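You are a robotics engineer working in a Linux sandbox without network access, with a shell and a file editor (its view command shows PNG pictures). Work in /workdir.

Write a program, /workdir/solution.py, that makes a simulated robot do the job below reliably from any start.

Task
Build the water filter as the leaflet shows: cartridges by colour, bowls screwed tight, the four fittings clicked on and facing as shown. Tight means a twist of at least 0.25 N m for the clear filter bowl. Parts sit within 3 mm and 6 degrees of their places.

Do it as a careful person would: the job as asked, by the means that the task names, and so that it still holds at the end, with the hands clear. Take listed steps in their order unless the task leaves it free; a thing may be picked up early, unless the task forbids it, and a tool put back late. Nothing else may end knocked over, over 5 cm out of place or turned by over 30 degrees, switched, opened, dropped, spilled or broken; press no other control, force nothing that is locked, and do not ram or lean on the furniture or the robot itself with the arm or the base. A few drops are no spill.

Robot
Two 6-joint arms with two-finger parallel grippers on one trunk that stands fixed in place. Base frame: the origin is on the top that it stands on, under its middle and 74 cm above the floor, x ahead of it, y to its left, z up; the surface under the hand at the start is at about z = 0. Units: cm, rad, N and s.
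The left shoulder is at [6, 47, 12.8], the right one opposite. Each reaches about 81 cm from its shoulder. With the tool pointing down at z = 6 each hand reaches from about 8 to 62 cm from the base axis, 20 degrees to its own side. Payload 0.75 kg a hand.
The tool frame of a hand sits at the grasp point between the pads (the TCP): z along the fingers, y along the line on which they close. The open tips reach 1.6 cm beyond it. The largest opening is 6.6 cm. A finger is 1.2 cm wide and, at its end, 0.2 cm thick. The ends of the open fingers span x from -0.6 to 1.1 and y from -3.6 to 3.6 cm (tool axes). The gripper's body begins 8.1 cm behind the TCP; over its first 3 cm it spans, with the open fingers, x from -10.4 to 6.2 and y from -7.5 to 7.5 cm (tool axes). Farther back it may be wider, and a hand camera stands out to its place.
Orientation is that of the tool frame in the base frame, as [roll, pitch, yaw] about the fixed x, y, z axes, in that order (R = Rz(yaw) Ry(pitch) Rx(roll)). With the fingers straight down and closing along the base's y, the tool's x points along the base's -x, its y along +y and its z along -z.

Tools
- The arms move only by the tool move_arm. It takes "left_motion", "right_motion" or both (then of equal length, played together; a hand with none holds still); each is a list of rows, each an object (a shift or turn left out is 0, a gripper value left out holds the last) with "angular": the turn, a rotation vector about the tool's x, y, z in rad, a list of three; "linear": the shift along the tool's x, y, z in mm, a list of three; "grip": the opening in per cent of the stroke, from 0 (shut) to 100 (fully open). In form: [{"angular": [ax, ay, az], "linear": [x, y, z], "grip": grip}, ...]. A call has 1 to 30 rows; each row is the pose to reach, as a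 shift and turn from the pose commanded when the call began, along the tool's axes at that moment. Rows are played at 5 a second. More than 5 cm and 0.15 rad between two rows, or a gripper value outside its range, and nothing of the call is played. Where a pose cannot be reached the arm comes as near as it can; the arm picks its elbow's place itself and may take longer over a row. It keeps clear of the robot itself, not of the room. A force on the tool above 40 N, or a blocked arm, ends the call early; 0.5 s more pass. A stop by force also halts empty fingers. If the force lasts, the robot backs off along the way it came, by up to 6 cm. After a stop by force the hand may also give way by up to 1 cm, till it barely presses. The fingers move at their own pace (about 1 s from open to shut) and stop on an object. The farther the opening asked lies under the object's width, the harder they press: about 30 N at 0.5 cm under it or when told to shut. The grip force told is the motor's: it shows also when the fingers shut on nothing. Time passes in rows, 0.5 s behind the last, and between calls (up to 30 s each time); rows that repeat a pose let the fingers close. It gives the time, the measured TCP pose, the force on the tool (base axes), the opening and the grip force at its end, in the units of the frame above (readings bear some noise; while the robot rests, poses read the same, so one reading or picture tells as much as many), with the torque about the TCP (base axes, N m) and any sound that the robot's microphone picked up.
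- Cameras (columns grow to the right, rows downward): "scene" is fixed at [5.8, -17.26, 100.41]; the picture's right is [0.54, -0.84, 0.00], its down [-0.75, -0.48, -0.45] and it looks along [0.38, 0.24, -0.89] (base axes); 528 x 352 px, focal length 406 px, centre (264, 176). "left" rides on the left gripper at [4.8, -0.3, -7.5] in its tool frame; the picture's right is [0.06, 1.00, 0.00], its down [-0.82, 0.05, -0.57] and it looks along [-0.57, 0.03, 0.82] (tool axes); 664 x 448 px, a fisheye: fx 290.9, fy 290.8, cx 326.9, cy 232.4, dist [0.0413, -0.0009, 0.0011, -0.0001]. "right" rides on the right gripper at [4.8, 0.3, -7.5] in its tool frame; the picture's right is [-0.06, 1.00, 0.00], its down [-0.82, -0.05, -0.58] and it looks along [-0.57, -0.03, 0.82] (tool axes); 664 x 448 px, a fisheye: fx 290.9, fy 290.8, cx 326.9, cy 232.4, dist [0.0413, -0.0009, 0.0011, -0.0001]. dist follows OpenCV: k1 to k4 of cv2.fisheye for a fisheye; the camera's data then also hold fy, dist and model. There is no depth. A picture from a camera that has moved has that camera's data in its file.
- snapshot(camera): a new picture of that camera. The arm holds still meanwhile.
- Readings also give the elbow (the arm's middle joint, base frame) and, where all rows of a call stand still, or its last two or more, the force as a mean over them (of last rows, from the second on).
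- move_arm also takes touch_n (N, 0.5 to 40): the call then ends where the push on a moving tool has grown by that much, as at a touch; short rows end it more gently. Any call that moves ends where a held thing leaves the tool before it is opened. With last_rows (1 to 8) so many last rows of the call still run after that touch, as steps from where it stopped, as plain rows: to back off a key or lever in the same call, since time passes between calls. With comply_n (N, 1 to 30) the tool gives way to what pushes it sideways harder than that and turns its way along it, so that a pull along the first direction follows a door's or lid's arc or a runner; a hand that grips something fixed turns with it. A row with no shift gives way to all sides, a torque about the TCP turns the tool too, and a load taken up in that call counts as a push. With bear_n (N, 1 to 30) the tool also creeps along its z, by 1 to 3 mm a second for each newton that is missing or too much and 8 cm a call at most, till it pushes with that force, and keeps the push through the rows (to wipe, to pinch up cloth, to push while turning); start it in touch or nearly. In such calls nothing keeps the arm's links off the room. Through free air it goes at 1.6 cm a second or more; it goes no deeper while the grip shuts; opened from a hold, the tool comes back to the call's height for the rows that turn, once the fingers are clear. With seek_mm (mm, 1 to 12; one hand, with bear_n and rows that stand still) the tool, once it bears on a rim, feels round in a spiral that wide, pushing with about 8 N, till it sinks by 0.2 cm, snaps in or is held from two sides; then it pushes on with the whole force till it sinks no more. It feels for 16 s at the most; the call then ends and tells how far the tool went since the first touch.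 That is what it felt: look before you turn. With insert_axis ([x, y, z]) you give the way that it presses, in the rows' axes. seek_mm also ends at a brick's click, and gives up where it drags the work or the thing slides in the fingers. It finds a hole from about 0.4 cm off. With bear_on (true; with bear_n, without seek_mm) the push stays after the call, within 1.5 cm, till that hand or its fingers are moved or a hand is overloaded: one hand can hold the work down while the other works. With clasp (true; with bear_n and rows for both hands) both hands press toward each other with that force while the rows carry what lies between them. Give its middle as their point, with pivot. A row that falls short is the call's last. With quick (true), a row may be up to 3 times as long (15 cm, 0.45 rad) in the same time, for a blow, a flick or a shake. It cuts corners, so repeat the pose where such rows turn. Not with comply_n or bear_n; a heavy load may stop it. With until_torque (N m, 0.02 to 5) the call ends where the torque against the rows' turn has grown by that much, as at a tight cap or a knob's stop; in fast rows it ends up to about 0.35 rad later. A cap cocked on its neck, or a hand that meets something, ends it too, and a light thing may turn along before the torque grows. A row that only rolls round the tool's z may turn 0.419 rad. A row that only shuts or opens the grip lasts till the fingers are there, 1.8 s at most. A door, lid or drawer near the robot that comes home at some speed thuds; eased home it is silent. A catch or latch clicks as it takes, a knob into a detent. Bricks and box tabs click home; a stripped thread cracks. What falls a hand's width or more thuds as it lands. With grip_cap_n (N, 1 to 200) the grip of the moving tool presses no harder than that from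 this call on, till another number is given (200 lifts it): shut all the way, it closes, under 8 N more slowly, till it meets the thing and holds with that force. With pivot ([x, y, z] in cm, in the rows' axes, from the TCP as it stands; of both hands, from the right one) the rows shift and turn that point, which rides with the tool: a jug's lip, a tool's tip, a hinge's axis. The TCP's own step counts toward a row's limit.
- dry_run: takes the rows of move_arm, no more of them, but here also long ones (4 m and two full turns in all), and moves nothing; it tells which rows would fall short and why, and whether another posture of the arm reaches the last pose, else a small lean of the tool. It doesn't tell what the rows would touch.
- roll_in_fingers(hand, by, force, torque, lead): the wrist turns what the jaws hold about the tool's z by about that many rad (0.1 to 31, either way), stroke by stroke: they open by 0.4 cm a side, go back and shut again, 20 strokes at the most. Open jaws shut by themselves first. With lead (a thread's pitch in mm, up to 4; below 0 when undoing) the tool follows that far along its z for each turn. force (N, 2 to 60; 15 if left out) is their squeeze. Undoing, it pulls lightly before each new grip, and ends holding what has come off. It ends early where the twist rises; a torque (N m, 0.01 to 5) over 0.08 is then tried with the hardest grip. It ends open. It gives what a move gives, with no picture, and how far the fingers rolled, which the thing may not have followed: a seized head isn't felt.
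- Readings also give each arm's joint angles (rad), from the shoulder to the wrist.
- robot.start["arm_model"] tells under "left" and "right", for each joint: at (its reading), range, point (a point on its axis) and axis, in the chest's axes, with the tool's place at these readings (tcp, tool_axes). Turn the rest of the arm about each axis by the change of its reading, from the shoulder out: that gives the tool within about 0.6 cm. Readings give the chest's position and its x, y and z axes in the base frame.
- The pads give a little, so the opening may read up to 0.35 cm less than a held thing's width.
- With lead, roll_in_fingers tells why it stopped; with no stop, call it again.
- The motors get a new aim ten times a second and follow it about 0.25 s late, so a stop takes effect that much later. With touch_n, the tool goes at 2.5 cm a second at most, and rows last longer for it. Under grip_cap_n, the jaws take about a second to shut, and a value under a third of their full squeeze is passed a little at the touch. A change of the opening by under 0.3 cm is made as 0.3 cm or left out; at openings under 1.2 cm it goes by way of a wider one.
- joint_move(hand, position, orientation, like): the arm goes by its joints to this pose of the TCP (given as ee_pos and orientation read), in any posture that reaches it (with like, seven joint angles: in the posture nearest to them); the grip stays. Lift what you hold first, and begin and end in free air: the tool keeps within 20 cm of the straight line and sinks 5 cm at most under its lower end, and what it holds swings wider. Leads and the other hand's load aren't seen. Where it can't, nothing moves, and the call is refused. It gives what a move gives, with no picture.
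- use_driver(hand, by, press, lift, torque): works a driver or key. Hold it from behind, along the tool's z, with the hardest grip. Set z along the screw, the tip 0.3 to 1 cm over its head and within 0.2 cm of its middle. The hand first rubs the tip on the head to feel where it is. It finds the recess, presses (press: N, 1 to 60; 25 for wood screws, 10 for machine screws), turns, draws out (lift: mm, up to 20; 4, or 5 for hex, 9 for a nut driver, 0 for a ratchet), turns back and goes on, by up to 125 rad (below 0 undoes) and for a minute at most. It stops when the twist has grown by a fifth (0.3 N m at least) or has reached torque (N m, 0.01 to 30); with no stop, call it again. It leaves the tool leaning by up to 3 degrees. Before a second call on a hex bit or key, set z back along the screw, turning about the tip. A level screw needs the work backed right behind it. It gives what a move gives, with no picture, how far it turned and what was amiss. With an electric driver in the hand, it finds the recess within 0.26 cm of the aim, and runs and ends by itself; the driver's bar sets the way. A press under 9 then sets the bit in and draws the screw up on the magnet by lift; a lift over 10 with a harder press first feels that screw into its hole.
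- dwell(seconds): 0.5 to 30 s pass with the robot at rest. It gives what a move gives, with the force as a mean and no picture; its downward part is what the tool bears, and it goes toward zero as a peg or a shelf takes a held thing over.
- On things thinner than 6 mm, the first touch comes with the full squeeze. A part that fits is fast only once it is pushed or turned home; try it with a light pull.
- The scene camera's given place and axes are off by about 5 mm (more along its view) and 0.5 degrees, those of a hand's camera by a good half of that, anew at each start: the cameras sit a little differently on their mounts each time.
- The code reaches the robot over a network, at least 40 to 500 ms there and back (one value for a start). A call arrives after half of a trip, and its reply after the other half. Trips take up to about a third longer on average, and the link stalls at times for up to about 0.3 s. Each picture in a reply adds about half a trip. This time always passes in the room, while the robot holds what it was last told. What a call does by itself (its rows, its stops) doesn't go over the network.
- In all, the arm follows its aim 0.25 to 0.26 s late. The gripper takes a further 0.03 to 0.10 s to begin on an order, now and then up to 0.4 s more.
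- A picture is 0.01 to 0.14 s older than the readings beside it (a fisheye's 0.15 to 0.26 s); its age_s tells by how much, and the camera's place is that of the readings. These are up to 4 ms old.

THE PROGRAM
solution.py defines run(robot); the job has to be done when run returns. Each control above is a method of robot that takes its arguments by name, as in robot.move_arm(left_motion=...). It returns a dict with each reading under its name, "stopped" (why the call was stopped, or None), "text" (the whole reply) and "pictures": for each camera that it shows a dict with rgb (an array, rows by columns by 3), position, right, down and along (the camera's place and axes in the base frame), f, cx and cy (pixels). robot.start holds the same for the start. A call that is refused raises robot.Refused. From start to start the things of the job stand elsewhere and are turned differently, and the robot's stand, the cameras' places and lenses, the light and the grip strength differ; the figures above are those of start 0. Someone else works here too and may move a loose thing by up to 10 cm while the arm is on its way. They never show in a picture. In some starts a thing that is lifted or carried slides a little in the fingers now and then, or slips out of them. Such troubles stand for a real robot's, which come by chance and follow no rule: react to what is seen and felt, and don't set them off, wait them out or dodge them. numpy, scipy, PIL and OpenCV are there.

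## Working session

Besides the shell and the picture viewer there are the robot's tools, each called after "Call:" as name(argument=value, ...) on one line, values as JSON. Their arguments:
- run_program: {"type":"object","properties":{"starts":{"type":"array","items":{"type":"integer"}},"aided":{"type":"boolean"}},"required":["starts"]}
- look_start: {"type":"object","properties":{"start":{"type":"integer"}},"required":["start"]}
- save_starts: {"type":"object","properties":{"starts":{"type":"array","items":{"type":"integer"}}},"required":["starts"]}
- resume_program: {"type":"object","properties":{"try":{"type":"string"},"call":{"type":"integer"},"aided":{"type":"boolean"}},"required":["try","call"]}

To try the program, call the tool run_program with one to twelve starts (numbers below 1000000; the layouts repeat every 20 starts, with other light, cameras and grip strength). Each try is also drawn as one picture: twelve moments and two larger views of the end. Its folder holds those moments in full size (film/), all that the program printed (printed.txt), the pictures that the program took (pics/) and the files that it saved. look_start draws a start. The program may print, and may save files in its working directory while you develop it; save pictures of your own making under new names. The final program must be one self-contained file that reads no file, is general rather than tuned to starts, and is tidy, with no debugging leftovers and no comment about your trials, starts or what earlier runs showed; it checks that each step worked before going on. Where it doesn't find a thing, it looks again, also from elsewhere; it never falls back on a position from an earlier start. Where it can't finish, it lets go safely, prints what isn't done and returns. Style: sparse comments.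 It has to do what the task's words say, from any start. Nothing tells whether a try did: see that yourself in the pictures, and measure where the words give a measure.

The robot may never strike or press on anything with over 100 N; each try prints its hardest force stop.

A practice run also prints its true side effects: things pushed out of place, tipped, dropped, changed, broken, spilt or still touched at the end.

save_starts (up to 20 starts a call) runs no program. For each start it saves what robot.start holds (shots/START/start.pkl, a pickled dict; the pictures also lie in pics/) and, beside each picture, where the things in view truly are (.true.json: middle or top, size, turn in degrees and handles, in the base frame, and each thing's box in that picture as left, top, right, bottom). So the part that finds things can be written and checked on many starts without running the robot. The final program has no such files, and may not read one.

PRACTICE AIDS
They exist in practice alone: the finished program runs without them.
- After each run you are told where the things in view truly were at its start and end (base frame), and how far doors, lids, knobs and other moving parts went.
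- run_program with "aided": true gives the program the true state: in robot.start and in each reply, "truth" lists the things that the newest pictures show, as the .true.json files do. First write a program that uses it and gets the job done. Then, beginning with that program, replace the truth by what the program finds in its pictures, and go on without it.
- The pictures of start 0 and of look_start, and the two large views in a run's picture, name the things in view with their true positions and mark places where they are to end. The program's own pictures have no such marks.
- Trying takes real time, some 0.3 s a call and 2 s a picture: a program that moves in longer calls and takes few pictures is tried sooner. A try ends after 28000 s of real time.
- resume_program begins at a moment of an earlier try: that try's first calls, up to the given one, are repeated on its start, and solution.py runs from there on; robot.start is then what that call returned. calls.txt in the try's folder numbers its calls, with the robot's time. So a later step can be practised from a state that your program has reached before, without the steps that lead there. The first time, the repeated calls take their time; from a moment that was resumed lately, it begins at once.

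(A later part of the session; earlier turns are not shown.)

View /workdir/runs/039_start23/film.png

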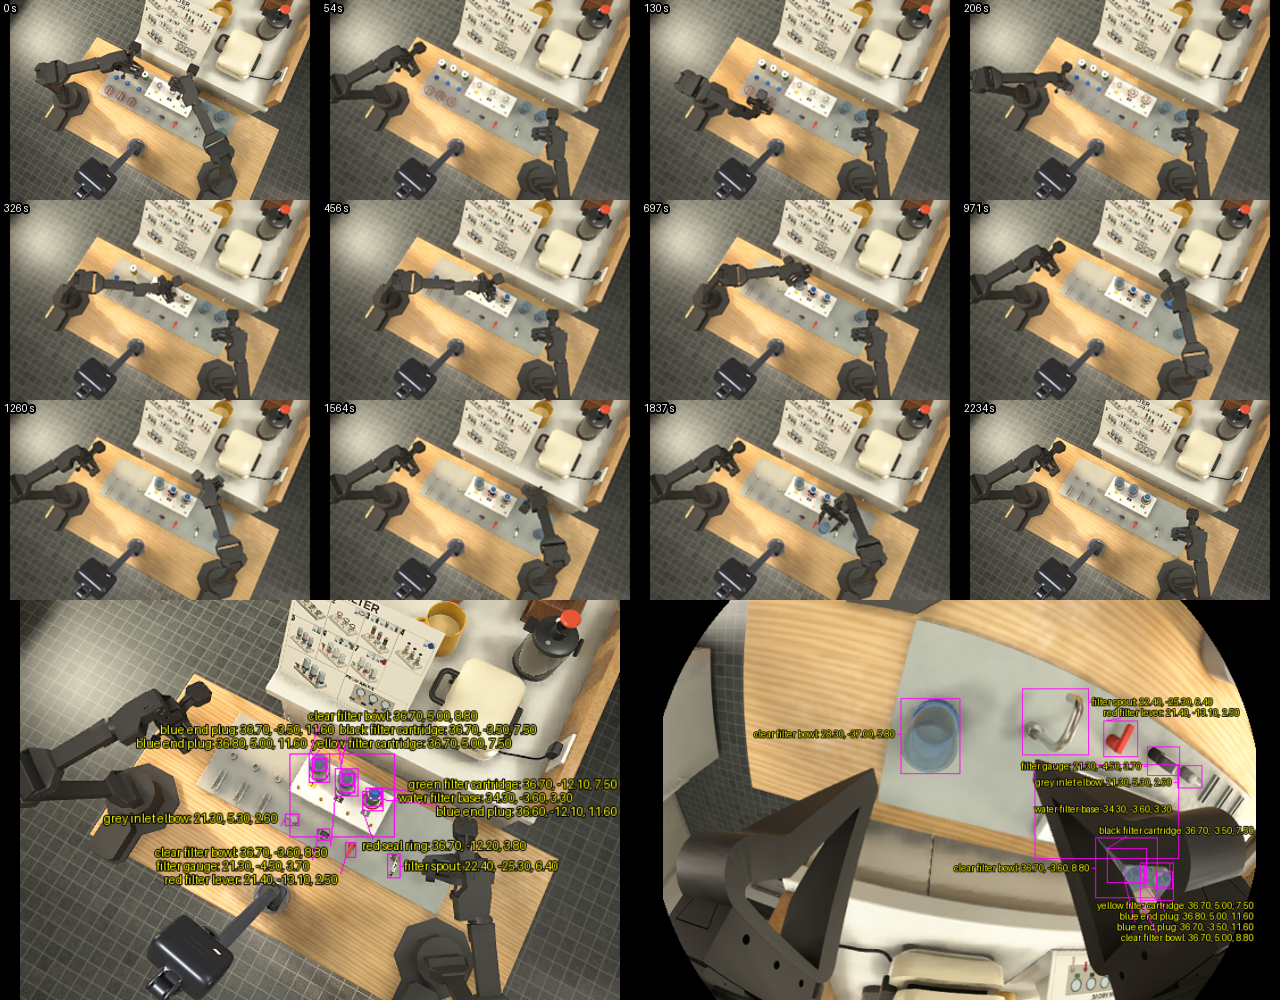

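```bash
cd /workdir; cat src/e_arm.py src/f_bench.py
```

```text
MAT = 1.0

# Joint friction: how far each joint trails its aim, and the least step worth breaking it loose for.
TRAIL = np.array([2.2, 5.0, 6.5, 2.5, 5.5, 3.5]) * 1e-3
LEAST = np.array([0.6, 1.0, 1.0, 1.5, 1.5, 3.0]) * 1e-3
STIFFNESS = np.array([300, 240, 350, 80, 130, 80]) * 100  # N cm per rad


class Trouble(Exception):
    """A step didn't go as it should."""


class Refused(Trouble):
    """The robot would not make a move."""


def sounds(reply):
    return reply.get('text', '').partition('heard:')[2].partition('\n')[0]


def eased(rows):
    """Shares of a way that begin and end gently."""
    shares = np.linspace(0, 1, int(1.25 * rows) + 2)[1:]
    return shares - 0.08 * np.sin(2 * np.pi * shares)


def line(start, goal, step=2.0):
    way = gap(start, goal)
    return [twist(way * share, start[:3, 3]) @ start for share in eased(max(norm(way[:3]) / step, norm(way[3:]) / 0.09))]


class Arm:
    """One arm. Poses of its hand are those of the real fingers, not of the readings."""

    def __init__(self, robot, side, errors):
        self.robot, self.side, self.chain = robot, side, Chain(robot.start, side)
        self.sign, self.x, self.snapped = self.chain.sign, errors, False
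        self.take(robot.start)
        self.aim, self.aim_known = self.q, False
        self.bias = np.zeros((2, 6))
        self.told_mount = inv(self.chain.pose(self.q)) @ View(robot.start['pictures'][side]).read
        self.mount, self.mount_share = self.told_mount, 0
        self.width, self.held, self.grasp, self.hold = STROKE, None, None, None
        self.looked_from = np.zeros(3)

    def take(self, reply):
        def read(name):
            return np.array(reply[f'{self.side}_{name}'], float)

        tool = frame(read('ee_pos'), Rotation.from_euler('xyz', read('orientation')).as_matrix())
        self.q = self.chain.solve(tool, read('joint angles')[JOINTS])[0]
        self.opening, self.squeeze, self.torque = float(read('opening')), float(read('gripper_force')), read('torque')
        self.reply, self.stopped = reply, reply.get('stopped') or ''
        self.snapped |= 'snap' in sounds(reply)

    def camera(self, q, x=None):
        x = self.x if x is None else x
        return twist(x[6:12], self.chain.shoulder) @ self.chain.pose(q + x[:6]) @ self.told_mount @ twist(x[12:18] + x[18:])

    def hand(self, q=None):
        return self.camera(self.q if q is None else q) @ inv(self.mount)

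    def joints(self, hand, q):
        """The readings at which the hand has a pose, and by how much that is out of reach."""
        x = self.x
        tool = inv(twist(x[6:12], self.chain.shoulder)) @ hand @ self.mount @ inv(self.told_mount @ twist(x[12:18] + x[18:]))
        true, miss = self.chain.solve(tool, q + x[:6])
        return true - x[:6], miss

    def lag(self, q, way):
        """Where the joints come to rest, relative to their aims, after moving in the given ways."""
        load = self.chain.load(q)[0]
        middle, trail = self.bias.mean(0), TRAIL + (self.bias[0] - self.bias[1]) / 2
        middle[1:3] += 3.1e-3 * load + 3e-3, 6e-3
        trail[1] += 2.05e-3 * abs(load)
        return middle - way * trail

    def call(self, control, **how):
        """Runs a control that leaves the motors' aim unknown."""
        try:
            self.take(getattr(self.robot, control)(**how))
        except self.robot.Refused as refusal:
            raise Refused(f'a move was refused ({refusal})')
        self.aim, self.aim_known = self.q - self.lag(self.q, 0), False
        if self.held and ('left the tool' in self.stopped or self.opening < min(self.grasp.width - 0.45, 0.7 * self.grasp.width)):
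            thing = self.let_go()
            raise Trouble(f'the {thing.kind.name} left the fingers')
        return self.reply

    def let_go(self):
        thing, self.held = self.held, None
        thing.place(self.hand() @ self.hold)
        return thing

    def send(self, aims, **how):
        """Plays joint aims; tells whether all were played."""
        poses = [self.chain.pose(self.aim)]
        for aim in aims:
            last, step = poses[-1], gap(poses[-1], self.chain.pose(aim))
            parts = int(max(norm(step[:3]) / 4.8, norm(step[3:]) / 0.145)) + 1
            poses += [twist(step * (k + 1) / parts, last[:3, 3]) @ last for k in range(parts)]
        for first in range(0, len(poses) - 1, 30):
            steps = [inv(poses[first]) @ T for T in poses[first + 1:first + 31]]
            rows = [{'linear': (10 * T[:3, 3]).tolist(), 'angular': turn_of(T[:3, :3]).tolist(),
                     'grip': 100 * self.width / STROKE} for T in steps]
            known = self.aim_known
            reply = self.call('move_arm', **{self.side + '_motion': rows}, **how)
            if reply['stopped'] or 'out of reach' in reply['text'] or 'bear_n' in how:
                return False
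            self.aim, self.aim_known = aims[-1], known
        return True

    def jump(self, aim):
        """In free air: sets the motors' aim outright."""
        T = self.chain.pose(aim)
        try:
            self.call('joint_move', hand=self.side, position=T[:3, 3].tolist(), like=np.insert(aim, 2, 0).tolist(),
                      orientation=Rotation.from_matrix(T[:3, :3]).as_euler('xyz').tolist())
        except Refused:
            self.send([aim] * 2)
        else:
            self.aim, self.aim_known = aim, True
        if self.stopped:
            self.aim, self.aim_known = self.q - self.lag(self.q, 0), False
            raise Trouble(f'the {self.side} hand met something')

    def learn(self, goal, way, gain):
        off = gain * np.clip(self.q - goal, -0.012, 0.012) * (np.abs(way) == 1)
        self.bias += off * np.array([1 - 0.5 * way, 1 + 0.5 * way])

    def course(self, hands):
        """The aims that lead the hand through poses against the joints' friction; where and how the joints arrive."""
        q, way, aims = self.q, np.zeros(6), []
        for hand in hands:
            goal, miss = self.joints(hand, q)
            if miss > 0.5:
                raise Trouble(f'the {self.side} arm cannot reach {hand[:3, 3].round()}')
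            way, q = np.clip(way + (goal - q) / (2 * LEAST), -1, 1), goal
            aims.append(q - self.lag(q, way))
        return aims, q, way

    def follow(self, hands, free=True, **how):
        aims, q, way = self.course(hands)
        done = self.send(aims + aims[-1:] * 2 + [q - self.lag(q, 0)], **how)
        if done and free:
            self.learn(q, way, 0.1)
        return done

    def give(self, q, force, torque=0.0):
        """How far the joints yield when the hand pushes straight down and twists about the upright."""
        return self.chain.jacobian(q)[1].T @ np.r_[-force * Z, 100 * torque * Z] / STIFFNESS

    def press(self, goal, force):
        """Pushes straight down toward a pose, up to a force, and eases off again."""
        start = self.hand()
        shares = np.linspace(0, 1, 9)[1:]
        aims, q, _ = self.course([twist(gap(start, goal) * s, start[:3, 3]) @ start for s in shares])
        give, rest = self.give(q, force), q - self.lag(q, 0)
        rising = [aim + s * give for aim, s in zip(aims, shares)]
        return self.send(rising + rising[-1:] * 3 + [rest + give / 2, rest])

    def move(self, goal, step=2.0, **how):
        return self.follow(line(self.hand(), goal, step), **how)

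    def swing(self, goal):
        """Poses on the way to a goal along which the joints turn evenly."""
        way = self.joints(goal, self.chain.posture(goal))[0] - self.q
        rows = max(norm(gap(self.hand(), goal)[:3]) / 2, np.abs(way).max() / 0.09)
        return [self.hand(self.q + share * way) for share in eased(rows)]

    def settle(self, goal, within, point=(0, 0, 0), tries=4):
        """In free air: nudges the hand till a point that rides with it is where the goal puts it."""
        for nudges in range(tries + 1):
            hand = self.hand()
            off = carry(goal, point) - carry(hand, point)
            close = norm(off[:2]) < within * (1 + nudges / 4) and abs(off[2]) < 0.1 + within + 0.04 * nudges
            there = close and norm(gap(hand, goal)[3:]) < 0.02
            if there or nudges == tries:
                break
            q = self.joints(goal, self.q)[0]
            way = np.sign(q - self.q) * (np.abs(q - self.q) > LEAST)
            self.jump(q - self.lag(q, way))
            self.learn(q, way, 0.2)
        if nudges:
            self.jump(self.q - self.lag(self.q, 0))
        return there

    def regain(self):
        if not self.aim_known:
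            self.jump(self.aim)

    def relax(self):
        self.send([self.q - self.lag(self.q, 0)] * 2)

    def grip(self, width, force=200):
        self.width = float(np.clip(width, 0, STROKE))
        self.send([self.aim] * 3, grip_cap_n=force)

    def pinch(self):
        """Shuts the fingers lightly; where they overshoot, they open and try again."""
        wide = self.width
        self.grip(0, 1)
        for _ in range(4):
            if self.squeeze > 9:
                self.grip(wide)
                self.grip(0, 1)

    def look(self):
        reply = self.robot.snapshot(camera=self.side)
        view = View(reply['pictures'][self.side])
        self.snapped |= 'snap' in sounds(reply)
        self.q = view.q = self.chain.solve(view.read @ inv(self.told_mount), self.q)[0]
        view.arm, view.fingers = self, fingers(self.opening)
        return view

    def find_fingers(self, view):
        """Measures where the camera sits on the hand."""
        spread = np.array([0.3, 0.3, 0.35, 0.005, 0.005, 0.005])
        fit = Fit(view, view.fingers, lambda x: twist(x * spread) @ inv(self.told_mount), 6, lambda T: [])
        if fit.share > max(self.mount_share, 0.8):
            self.mount, self.mount_share = inv(fit.place(fit.x)), fit.share
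KIT = {RING: 3, PLUG: 3, CARTRIDGES['yellow']: 1, CARTRIDGES['green']: 1, LEVER: 1, BOWL: 3,
       CARTRIDGES['dark']: 1, GAUGE: 1, ELBOW: 1, SPOUT: 1}

# What pictures teach of each arm: its joints' offsets, the place of its root, the place of its camera,
# and an error that holds only near one pose. Then the base's x, y and yaw.
ARM_SPREAD = np.r_[0.02, 0.012, 0.01, 0.05, 0.035, 0.05, np.repeat([0.5, 0.008, 0.3, 0.006, 0.04, 0.0025], 3)]
SPREAD = np.r_[ARM_SPREAD, ARM_SPREAD, 2.0, 2.0, 0.06]
CREEP, SHOVE = np.array([0.015, 0.015, 0.0004]), np.array([1.2, 1.2, 0.1])  # how the base may have moved
STANDING = np.array([0.5, 0.5, 0.2, 0.008, 0.008, 0.1])
LIKELY = np.array([0.5, 0.5, 0.3, 0.03, 0.03, 0.1])
FALLEN = np.array([0.5, 0.5, 0.5, 0.15, 0.15, 0.2])
UNSTEADY = np.array([0.12, 0.12, 0.08, 0.004, 0.004, 0.004])


class Thing:
    """A part: loose at `pose` in the robot's frame, or fitted at `seat` in the base's."""

    def __init__(self, kind, pose, spread):
        self.kind, self.seat, self.lost, self.fast = kind, None, False, False
        self.tries = []  # the poses from which a hand has gone for it in vain
        self.place(pose, spread)
        self.home = pose  # where it was last taken from

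    def place(self, pose, spread=0.4 * STANDING):
        self.pose, self.doubt = pose, np.diag(spread ** 2)

    def middle(self):
        return carry(self.pose, self.kind.middle)


def merit(fit):
    return fit.share ** 2 * np.sqrt(fit.count)


def posts_of(posts, T):
    """Upright cylinders round a part that stands or lies at T: x, y, top, radius."""
    slant = np.sqrt(max(0, 1 - T[2, 2] ** 2))
    return np.vstack([np.c_[carry(T, np.c_[posts[:, :2], share * posts[:, 3]]) + slant * posts[:, 2:3] * Z, posts[:, 2]]
                      for share in ((1,) if T[2, 2] > 0.98 else (0.15, 0.5, 0.85))])


def aside(points, posts):
    return np.sqrt((points[..., :1] - posts[:, 0]) ** 2 + (points[..., 1:2] - posts[:, 1]) ** 2) - posts[:, 3]


class Bench:
    """Keeps track of what stands where."""

    def __init__(self, robot):
        self.robot, self.things, self.stands = robot, [], np.zeros((0, 4))
        self.x, self.doubt, self.landmarks = np.zeros(len(SPREAD)), np.diag(SPREAD ** 2), list(BASE.pieces)
        self.left, self.right = self.arms = [Arm(robot, side, self.x[self.share(side)]) for side in ('left', 'right')]

    def share(self, side):
        first = len(ARM_SPREAD) * (side == 'right')
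        return slice(first, first + len(ARM_SPREAD))

    def base(self, x=None):
        x = self.x if x is None else x
        return upright((x[-3], x[-2], MAT), x[-1])

    def fix(self, thing, seat):
        """Counts a part as fitted; the opaque ones help to keep the base in sight."""
        thing.seat = seat
        if thing.kind in (*CARTRIDGES.values(), PLUG):
            self.landmarks += [Solid(carry(seat, p.points), p.colour, p.weight) for p in thing.kind.pieces]

    def standing(self, skip=None):
        """The base and the parts that aren't in a hand, with their poses."""
        base, away = self.base(), (skip, self.left.held, self.right.held)
        return [(BASE, base)] + [(t.kind, t.pose if t.seat is None else base @ t.seat)
                                 for t in self.things if t not in away and not t.lost]

    def posts(self, skip=None):
        robot = [(0, 0, 100, 5)] + [(*arm.chain.shoulder[:2], 20, 11.2) for arm in self.arms]
        return np.vstack(robot + [posts_of(kind.posts, T) for kind, T in self.standing(skip)])

    def room(self, points, posts):
        """How far each point is from the things that stand about."""
        beside, above = aside(points, posts), points[..., 2:] - posts[:, 2]
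        return np.where((beside > 0) & (above > 0), np.hypot(beside, above), np.maximum(beside, above)).min(-1)

    def floor(self, points, posts, ground):
        """The height of what lies under each point."""
        return np.where(aside(points, posts) < 0.1, posts[:, 2], ground).max(-1, initial=ground)

    def scene(self, view, standing, camera=None):
        """The fingers, what they hold and things that stand about, in the frame of a hand's camera."""
        arm = view.arm
        back = inv(arm.camera(view.q) if camera is None else camera)
        held = [(arm.held.kind.pieces, inv(arm.mount) @ arm.hold)] if arm.held else []
        return [(view.fingers, inv(arm.mount))] + [(kind.pieces, back @ T) for kind, T in standing] + held

    def track(self, view):
        """Improves what is known of the arm and of the base's place; tells whether the base was seen."""
        arm, mine = view.arm, self.share(view.arm.side)
        here, keep = arm.camera(view.q)[:3, 3], np.ones(len(self.x))
        keep[mine][18:], arm.looked_from = np.exp(-0.1 - norm(here - arm.looked_from) / 8), here
        self.x *= keep
        self.doubt = keep[:, None] * self.doubt * keep + np.diag((1 - keep ** 2) * SPREAD ** 2)
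        others = self.standing()[1:]

        def sight(x):
            return inv(arm.camera(view.q, x[mine])) @ self.base(x)

        guess = sight(self.x)
        J = np.array([gap(guess, sight(self.x + 1e-4 * d)) for d in np.eye(len(self.x))]).T / 1e-4
        best = None
        for moved in (CREEP, SHOVE):
            doubt = self.doubt + np.diag(np.r_[np.zeros(len(self.x) - 3), moved ** 2])
            root = np.linalg.cholesky(J @ doubt @ J.T)
            fit = Fit(view, self.landmarks, lambda z: twist(root @ z, guess[:3, 3]) @ guess, 6,
                      lambda T: self.scene(view, others, self.base() @ inv(T)))
            if best is None or fit.share > max(best[0].share + 0.15, 0.7) and fit.count > 60:
                best = fit, doubt, doubt @ J.T @ np.linalg.inv(root).T
            if fit.share > 0.75 or fit.edges.weight.sum() < 50:
                break
        fit, self.doubt, gain = best
        seen = fit.share > 0.6 and fit.count > 15
        if seen:
            self.x += gain @ fit.x
            self.doubt = self.doubt - gain @ (np.eye(6) - fit.cov) @ gain.T
        return seen

    def measure(self, view, thing, pose, doubt):
        """Fits a part near a pose. The fit holds the pose that it found, and the doubt that is left."""
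        back, others = inv(view.arm.camera(view.q)), self.scene(view, self.standing(thing))
        root, middle = np.linalg.cholesky(doubt), carry(pose, thing.kind.middle)
        fit = Fit(view, thing.kind.looks(pose), lambda x: back @ twist(root @ x, middle) @ pose, 6, lambda T: others)
        fit.pose, fit.doubt = twist(root @ fit.x, middle) @ pose, root @ fit.cov @ root.T
        return fit

    def see(self, view, thing, slack, poses=None):
        """Looks for a part where it was, or at the best of some poses; tells whether it is there."""
        doubt = thing.doubt + np.diag(np.r_[slack, slack, 0.08, 0.004, 0.004, 0.01] ** 2)
        fit = max((self.measure(view, thing, pose, doubt) for pose in poses or [thing.pose]), key=lambda f: f.share * f.count)
        seen = fit.share > thing.kind.clarity and fit.count > 20
        if seen:
            thing.pose, thing.doubt = fit.pose, fit.doubt
        return seen

    def see_held(self, view):
        """Measures how the part sits in the fingers; tells whether it was seen."""
        arm = view.arm
        pieces, others = arm.grasp.pieces or arm.held.kind.sidelong, self.scene(view, self.standing())[:-1]
        fits = []
        for spread in (0.25, 0.8):
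            play = spread * arm.grasp.play
            fit = Fit(view, pieces, lambda x: inv(arm.mount) @ twist(x * play) @ arm.hold, 6, lambda T: others)
            fits.append((fit.share - 0.1 * len(fits), fit.count, twist(fit.x * play) @ arm.hold))
            if fit.share > 0.7 and fit.count > 15:
                break
        share, count, hold = max(fits, key=SCORE)
        seen = share > 0.5 and count > 15
        if seen:
            arm.hold = hold
        return seen

    def search(self, view, thing, cells, spread, most=8):
        """The best fits of a part in the cells of a level grid, leaving out those on other parts."""
        kind, camera = thing.kind, view.arm.camera(view.q)
        taken = np.array([carry(T, k.middle) for k, T in self.standing(thing)])

        def vacant(pose):
            middle = carry(pose, kind.middle)
            return lengths(taken - middle).min() > 1.8 and middle[2] > self.dropped(middle)[2] - 1.0

        found = scan(view, camera, kind.looks(cells[0]), cells, 5.0, self.scene(view, [])[:1])
        poses = [pose for score, pose in found[:5 * most] if score > 0.25 and vacant(pose)]
        fits = [self.measure(view, thing, pose, np.diag(spread ** 2)) for pose in poses[:most]]
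        return sorted((f for f in fits if f.share > kind.clarity - 0.05 and f.count > 20 and vacant(f.pose)), key=merit, reverse=True)

    def dropped(self, points):
        """The spots on the mat or on the base's slab under some points."""
        local = np.abs(carry(inv(self.base()), points))
        return points * [1, 1, 0] + Z * (MAT + SLAB * ((local[..., :1] < 6.4) & (local[..., 1:2] < 13.8)))

    def grid(self, middle, radius):
        spots = np.array([[x, y, 0] for x in range(-35, 36, 5) for y in range(-35, 36, 5)])
        return spots[lengths(spots) < radius] + [*middle[:2], MAT]

    def sightings(self, view, thing, poses, spot):
        """Fits of a lost part at some poses, and standing or lying round a spot, each with its odds."""
        kind, spots = thing.kind, self.dropped(self.grid(spot, 13))

        def near(spread):
            fits = [self.measure(view, thing, T, np.diag(spread ** 2)) for T in poses]
            return sorted((f for f in fits if f.share > kind.clarity and f.count > 20), key=merit)[-1:]

        standing = [upright(p, self.x[-1]) @ kind.rest for p in spots]
        lying = [kind.laid(R, p) for p in spots for R in kind.falls()]
        likely = near(LIKELY) + self.search(view, thing, standing, STANDING)[:1]
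        fallen = near(FALLEN) + self.search(view, thing, lying, FALLEN * (0.55 if kind is SPOUT else 1), 16)[:2]
        return [(fit, 1.08) for fit in likely] + [(fit, 1.04) for fit in fallen]

    def identify(self, views, thing, sightings):
        """Settles with two pictures which sighting is right, or if the part leans on something; gives its last fit."""
        kind = thing.kind

        def confirmed(fit, odds):
            fits = [fit]
            for view in 2 * (views[::-1] if fit.edges.view is views[0] else views):
                fits.append(self.measure(view, thing, fits[-1].pose, 1.7 * fits[-1].doubt + np.diag(UNSTEADY ** 2)))
            return odds * sum(map(merit, fits[-2:])), min(f.share for f in fits[-2:]), fits[-1]

        options = [confirmed(*sighting) for sighting in sightings]
        if kind is not SPOUT:
            spot = self.dropped(carry(max(options, key=SCORE)[2].pose, kind.middle))
            cells = [kind.laid(R, spot) for R in Rotation.random(1000 if kind.faces else 150, random_state=0).as_matrix()]
            options += [confirmed(fit, 1) for view in views for fit in self.search(view, thing, cells, 1.3 * FALLEN, 20)[:3]]
        worth, share, fit = max(options, key=SCORE)
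        return fit if worth > 6 and share > kind.clarity + 0.1 else None

    def missing(self, kind):
        return KIT[kind] - sum(t.kind is kind for t in self.things)

    def collect(self, views):
        """Looks all over some pictures for the parts of the kit that haven't been found; the clearest sightings count."""
        for kind in filter(self.missing, KIT):
            fits = []
            for view in views:
                spots = self.grid(view.arm.camera(view.q)[:3, 3], 33)
                cells = [upright(p, self.x[-1]) @ kind.rest for p in spots[self.room(spots, self.posts()) > -1.5]]
                fits += [f for f in self.search(view, Thing(kind, frame(), STANDING), cells, STANDING)
                         if f.share > kind.clarity + 0.11 and f.count > 25]
            for fit in sorted(fits, key=merit, reverse=True):
                if self.missing(kind) and self.room(fit.pose[None, :3, 3], self.posts())[0] > 1.2:
                    self.things.append(Thing(kind, fit.pose, 0.5 * STANDING))
                    stand = posts_of(kind.stand, upright((*fit.pose[:2, 3], MAT), self.x[-1]))
                    self.stands = np.vstack([self.stands, stand])
```

```bash
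cd /workdir; cat src/g_job.py src/h_hands.py
```

```text
HIGH = 17.5


def pose(p, heading=0.0, lean=0.0):
    return frame(p, pointing(np.radians(heading), np.radians(lean)))


def perches(T, height, tilt):
    """A pose, and poses in which a part has caught on what it should slide over."""
    return [T] + [T @ frame(height * Z, turn(tilt * axis)) for axis in CIRCLE[:-1:6]]


def both(points, opening):
    """Points of one finger, on both."""
    return np.vstack([(points + Y * opening / 2) * [1, side, 1] for side in (1, -1)])


class Scout(Bench):
    """Moves the hands about and finds the things."""

    def park(self, arm):
        goal = pose((24, 36 * arm.sign, 25), -20 * arm.sign)
        if norm(gap(arm.hand(), goal)[:3]) > 4:
            self.travel(arm, goal)

    def make_way(self, arm):
        self.park(self.right if arm is self.left else self.left)

    def lowest(self, arm, hand):
        """The lowest point of the hand and its load."""
        low = min(hand[2, 3] - 1.7, carry(hand, HOUSING)[:, 2].min())
        return min(low, arm.held.kind.heights(hand @ arm.hold)[0] - 0.3) if arm.held else low

    def within_reach(self, arm, hand):
        """The pose, drawn toward the shoulder or away from it as far as it has to be."""
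        wrist = arm.chain.wrist(hand)
        out = norm(wrist[:2])
        return frame(unit(wrist * [1, 1, 0]) * (np.clip(out, 14, np.sqrt(59.5 ** 2 - wrist[2] ** 2)) - out)) @ hand

    def strain(self, arm, hands, opening, rise, posts):
        """How awkward it is to have the hand at some poses and to lift it from there."""
        wrist = arm.chain.wrist(hands)
        far, near = np.maximum(lengths(wrist), lengths(wrist + Z * rise)), lengths(wrist[..., :2])
        lifted = raised(hands, np.maximum(rise, HIGH - hands[..., 2, 3]))
        easy = (far < 59) & (near > 14) & arm.chain.supple(hands) & arm.chain.supple(lifted)
        points = carry_each(hands[easy], np.vstack([both(SHANK, opening), both(SHANK, max(0, opening - 1.8)), HOUSING]))
        room = np.zeros(np.shape(easy))
        behind = 15 - carry(inv(self.base()), points)[..., 0]
        room[easy] = np.min([self.room(points, posts), points[..., 2] - MAT, behind], axis=(0, -1))
        far_out, close_in, tight = np.maximum(0, [far - 53, 24 - near, 1.8 - room])
        return np.where(room > 0.2, far_out ** 2 / 5 + close_in / 3 + 2 * tight ** 2 + 10 * np.abs(hands[..., 2, 1]), np.inf)

    def over(self, arm, hand, level):
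        """The pose, raised till the hand and its load are above a level."""
        return self.within_reach(arm, raised(hand, max(0, level - self.lowest(arm, hand))))

    def climb(self, arm, level):
        if self.lowest(arm, arm.hand()) < level - 0.5:
            arm.move(self.over(arm, arm.hand(), level))

    def travel(self, arm, goal):
        """Goes to a pose over the top of all that stands in between."""
        way = gap(arm.hand(), goal)
        passed = carry_each(np.array([arm.hand(), *arm.swing(goal)]), np.array([0 * Z, -10 * Z]))[..., :2]
        tops = [kind.heights(T)[1] for kind, T in self.standing() if lengths(passed - T[:2, 3]).min() < (18 if kind is BASE else 11)]
        unknown = not self.things or any(thing.lost and thing is not arm.held for thing in self.things)
        level = HIGH - 1.7 if unknown else max(tops, default=MAT) + 2.0
        if norm(way[:2]) < 1.5 and norm(way[3:]) < 0.2:
            level = MAT
        self.climb(arm, level)
        arm.regain()
        above = self.over(arm, goal, level)
        descent = line(above, goal) if above[2, 3] > goal[2, 3] else []
        if not arm.follow([self.over(arm, hand, level - 0.5) for hand in arm.swing(above)] + descent):
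            raise Trouble(f'the {arm.side} arm was stopped on its way')

    def look(self, arm, hand=None):
        """Takes a picture, from a pose if one is given, and keeps track of the base with it."""
        if hand is not None:
            self.travel(arm, self.within_reach(arm, hand))
        view = arm.look()
        view.tracked = self.track(view)
        return view

    def visit(self, arm, x, y, z, heading, lean):
        """Looks from a pose that is given for the left hand, relative to the base."""
        view = self.look(arm, self.base() @ pose((x, y * arm.sign, z), heading * arm.sign, lean))
        arm.find_fingers(view)
        return view

    def find_base(self):
        view = View(self.robot.snapshot(camera='scene')['pictures']['scene'])
        cells = [upright((x, y, MAT), yaw) for x in range(15, 66, 10) for y in range(-30, 31, 10) for yaw in np.linspace(-0.6, 0.6, 13)]
        for _, guess in scan(view, view.read, BASE.pieces, cells, 10, [])[:4]:
            self.x[-3:] = *guess[:2, 3], turn_of(guess[:3, :3])[2]
            if self.visit(self.left, -1, 8, 18, 0, 0).tracked:
                return
        raise Trouble('the base was not found')

    def calibrate(self, arm):
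        places = ((-1, 8, 18, 0, 0), (2, 6, 17, -50, 5), (2, -2, 17, -55, 35), (-2, 8, 17, -95, 15), (-9, 4, 17, 20, 20))
        for _ in range(2):
            if sum(self.visit(arm, *place).tracked for place in places) > 3 and arm.mount_share:
                return
        raise Trouble(f'the {arm.side} camera could not be calibrated')

    def prepare(self):
        for arm in self.arms:
            self.park(arm)
        self.find_base()
        for places in (((-11, 4, 18, 0, 0), (-11, 24, 18, 0, 0), (1, 26, 18, 0, 0)),
                       ((-8, 10, 16, -40, 0), (-4, 20, 16, -40, 0), (-7, 32, 16, 30, 0), (-14, 22, 16, 20, 10))):
            views = []
            for arm in self.arms:
                if not self.things:
                    self.calibrate(arm)
                views += [self.visit(arm, *place) for place in places]
                self.park(arm)
            self.collect(views)
            if not any(map(self.missing, KIT)):
                return

    def inspect(self, spot, earlier=None):
        """Takes a picture of a spot from an easy pose; after an earlier picture, from another side."""
        ways = np.array(list(product(range(-120, 121, 20), (0, 4, 8), (0, 20))))
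        hands = np.array([upright((*spot[:2], HIGH), np.radians(side)) @ pose((-back, 0, 0), 0, lean) for side, back, lean in ways])
        costs = np.abs(ways - [0, 4, 0]) @ [1 / 30, 1 / 2, 1 / 10]
        if earlier:
            costs += np.maximum(0, 60 - np.abs(ways[:, 0] - heading_of(earlier.arm.hand(earlier.q))))
        costs = np.array([costs + self.strain(arm, hands, STROKE, 0, self.posts()) + norm(arm.hand()[:2, 3] - spot[:2]) / 10
                          for arm in self.arms])
        if costs.min() == np.inf:
            raise Trouble(f'no hand can look at {spot.round()}')
        side, k = np.unravel_index(costs.argmin(), costs.shape)
        arm = self.arms[side]
        self.make_way(arm)
        arm.width = STROKE
        return self.look(arm, hands[k])

    def refind(self, thing, poses):
        """Looks for a part where it was last seen, and then farther and farther off; tells whether it was found."""
        last, view, poses = thing.middle(), None, [thing.pose, *perches(thing.home, 0.4, 0.18), *poses]
        spots = sorted((np.array([x, y, MAT]) for x in (18, 29, 40) for y in range(-36, 37, 12)), key=lambda p: norm(p - last))
        for k, spot in enumerate([last, last, *spots[1:]]):
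            with suppress(Trouble):
                view = self.inspect(spot, view if k == 1 else None)
                sightings = self.sightings(view, thing, poses, spot)
                if sightings:
                    spot = carry(max(sightings, key=lambda s: s[1] * merit(s[0]))[0].pose, thing.kind.middle)
                    other = self.inspect(spot, view)
                    fit = self.identify([view, other], thing, sightings + self.sightings(other, thing, poses, spot))
                    if fit:
                        thing.pose, thing.doubt, thing.lost = thing.kind.righted(fit.pose, thing.pose), fit.doubt, False
                        return True
        return False
SPINS = [upright((0, 0, 0), np.radians(a)) for a in range(-180, 180, 15)]
Take = namedtuple('Take', 'cost arm grip on lift goal')


def easiest(takes, *ends):
    """Of some takes, the one that leads most easily to one of the ends; it gets that end's goal."""
    options = [(take.cost + end[way].cost, take, end[way]) for end in ends for way, take in takes.items() if way in end]
    if options:
        cost, take, end = min(options, key=SCORE)
        return take._replace(cost=cost, goal=end.goal @ end.on @ inv(take.on))


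class Hands(Scout):
    """Takes parts up and carries them. A take has the hand `on` its part, and the part's `goal` in the base's frame."""

    def takes(self, thing, goal, seated=False):
        """The best take of a part at a pose for each arm, grip and lean, and for each side where its sides differ."""
        kind, posts, best = thing.kind, self.posts(thing), {}
        under, low = np.vstack([posts, self.stands]), 1.9 * (seated and kind is RING)
        under = under[aside(carry(self.base() @ goal, kind.middle), under) < 10]
        ground = np.clip(kind.heights(self.base() @ goal)[0], 0, MAT)
        for rank, grip in enumerate(kind.grips):
            hands = raised(self.base(), low) @ goal @ grip.poses
            steep = np.nonzero((hands[:, 2, 2] < -0.47) & (np.abs(hands[:, 2, 1]) < 0.45) & (grip.seating | (not seated)))[0]
            hands = hands[steep]
            tips = carry_each(hands, np.vstack([both(TIP, grip.opening), both(TIP, grip.width)]))
            lifts = np.max(self.floor(tips, under, ground) + 0.02 - tips[..., 2], axis=-1, initial=0) * (not seated)
            hands = raised(hands, lifts)
            costs = 6 * rank + 6 * lifts + np.abs(175 - tilt_of(hands)) / 20 + np.abs(heading_of(hands)) / (60 if seated else 30)
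            costs += sum(7 * np.exp(-np.sum(((hands - tried) * [1.6, 1.6, 1.6, 0.4]) ** 2, axis=(1, 2))) for tried in thing.tries)
            for arm in self.arms:
                strains = self.strain(arm, hands, grip.opening, kind.mouth + 0.8 - low if seated else 4, posts)
                for k, cost, lift in zip(steep, costs + strains, lifts):
                    way = arm, grip, grip.ways[k, 1], grip.ways[k, 0] * kind.faces
                    if lift < grip.dip - 0.12 and cost < (best[way].cost if way in best else np.inf):
                        best[way] = Take(cost, arm, grip, grip.poses[k], lift, goal)
        return best

    def rests(self, thing, seat):
        """Where a part can be put down on its way, and what that costs. The spout stands only on its pin."""
        kind, base, posts = thing.kind, self.base(), np.vstack([self.posts(thing), self.stands])
        for strip in range(-28, 29, 8):
            spots = np.array([[x, y + strip, 0] for x in np.arange(-14, 5, 0.5) for y in np.arange(-4, 4, 0.5)])
            spot = spots[np.argmax(np.minimum(self.room(carry(base, spots), posts), 4.6) - 0.01 * np.abs(spots[:, 0] + 10))]
            for rest in (kind.laid(R, spot) for R in kind.falls()):
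                room = self.room(carry(base @ rest, kind.points[::3]) * [1, 1, 0] + MAT * Z, posts).min()
                if room > 0.3:
                    yield rest, 4 + 2 * max(0, 1.2 - room) + tilt_of(rest) / 30
        yield from ((seat @ spin, 6) for spin in SPINS if kind is SPOUT and abs(heading_of(spin)) < 125)

    def plan(self, thing, seat):
        """The first take on the easiest way to a seat. That way may lead over rests; its last carry counts threefold."""
        takes, seatings = self.takes(thing, inv(self.base()) @ thing.pose), self.takes(thing, seat, seated=True)

        def onward(takes, stops):
            direct = easiest(takes, seatings)
            options = direct and direct._replace(cost=3 * direct.cost), easiest(takes, stops)
            return min(filter(None, options), key=lambda take: take.cost, default=None)

        stops, best = {}, onward(takes, {})
        if best and best.cost < (21 if thing.kind is BOWL or tilt_of(thing.pose) > 30 else 42):
            return best
        rests = [(self.takes(thing, rest), cost) for rest, cost in self.rests(thing, seat)]
        for there, cost in 3 * rests:
            then = onward(there, stops)
            for way, take in there.items() if then else ():
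                if way not in stops or take.cost + cost + then.cost < stops[way].cost:
                    stops[way] = take._replace(cost=take.cost + cost + then.cost)
        return onward(takes, stops)

    def pick(self, thing, take):
        arm, grip, kind = take.arm, take.grip, thing.kind

        def goal(height):
            return raised(thing.pose @ take.on, take.lift + height)

        over = kind.heights(thing.pose)[1] + 2.6 - goal(0)[2, 3]
        thing.tries.append(goal(0))
        self.make_way(arm)
        arm.width = grip.opening
        self.travel(arm, goal(over))
        for height, slack in ((over, 0.8), (0.45, 0.25)):
            if height < over:
                arm.move(goal(height), step=0.8)
            if not self.see(self.look(arm), thing, slack):
                raise Trouble(f'the {kind.name} is not where it was')
            arm.settle(goal(height), 0.2, tries=2)
        arm.settle(goal(0), 0.08, 1.0 * Z)
        arm.grip(0, kind.squeeze)
        if abs(arm.opening - grip.width + 0.1) > min(0.45, 0.5 * grip.width):
            raise Trouble(f'the fingers missed the {kind.name}')
        hold = inv(arm.hand()) @ thing.pose
        point, axis = carry(hold, grip.point), hold[:3, 2]
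        centring = twist(np.r_[0, -grip.wall - point[1], 0, axis[1] * np.cross(Y, axis)], point)
        arm.held, arm.grasp, arm.hold, thing.home = thing, grip, centring @ hold, thing.pose
        arm.move(raised(arm.hand(), 2.5), step=0.8)
        self.watch(arm, needed=True)
        thing.tries.pop()

    def watch(self, arm, needed=False):
        """Looks at the base and at the part in the hand."""
        if not self.see_held(self.look(arm)) and needed and not self.see_held(self.look(arm)):
            raise Trouble(f'the {arm.held.kind.name} is not seen in the hand')

    def offset(self, arm, goal):
        """How far the held part is from a goal."""
        return (inv(self.base()) @ arm.hand() @ arm.hold - goal)[:3, 3]

    def centred(self, arm, goal, height):
        """The hand's pose that holds its part straight over a goal."""
        return raised(self.base() @ goal, height) @ inv(arm.hold)

    def align(self, arm, goal, height, within):
        """Brings the held part over its goal by sight."""
        for patience in (1, 1, 1.5, 2, 2.5, 3):
            self.watch(arm, needed=True)
            if self.strain(arm, self.centred(arm, goal, height), arm.grasp.width, 0, self.posts()) == np.inf:
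                raise Trouble(f'the {arm.held.kind.name} has slid too far in the fingers')
            off = self.offset(arm, goal) - height * Z
            close = norm(off[:2]) < 0.25 and abs(off[2]) < 0.5
            if arm.settle(self.centred(arm, goal, height), patience * within, arm.hold[:3, 3]) and close:
                return
        raise Trouble(f'the {arm.held.kind.name} would not line up')

    def set_down(self, arm, goal):
        """Stands the held part on the mat or on its holder."""
        for height, move in ((5.5, self.travel), (1.6, Arm.move)):
            move(arm, self.centred(arm, goal, height))
            self.watch(arm)
            arm.settle(self.centred(arm, goal, height), 0.08, arm.hold[:3, 3])
        arm.move(self.centred(arm, goal, 0.5), step=0.5, free=False)
        arm.press(self.centred(arm, goal, 0), 3)
        self.watch(arm)
        self.leave(arm, self.release(arm))

    def release(self, arm):
        thing = arm.let_go()
        arm.grip(arm.grasp.opening - 0.3)
        return thing

    def leave(self, arm, thing):
        """Lifts the open hand off a part."""
        hand = arm.hand()
        arm.move(raised(hand, max(thing.kind.heights(thing.pose)[1] + 2.6 - hand[2, 3], 1)), step=0.8)

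    def free_hands(self):
        """Puts back what is held, opens the fingers and lifts them clear."""
        for arm in self.arms:
            if arm.held:
                with suppress(Trouble):
                    self.set_down(arm, inv(self.base()) @ arm.held.pose)
            if arm.held:
                self.release(arm)
            if self.lowest(arm, arm.hand()) < HIGH - 2.2:
                arm.grip(arm.opening + 1.2)
                self.climb(arm, HIGH - 1.7)
```

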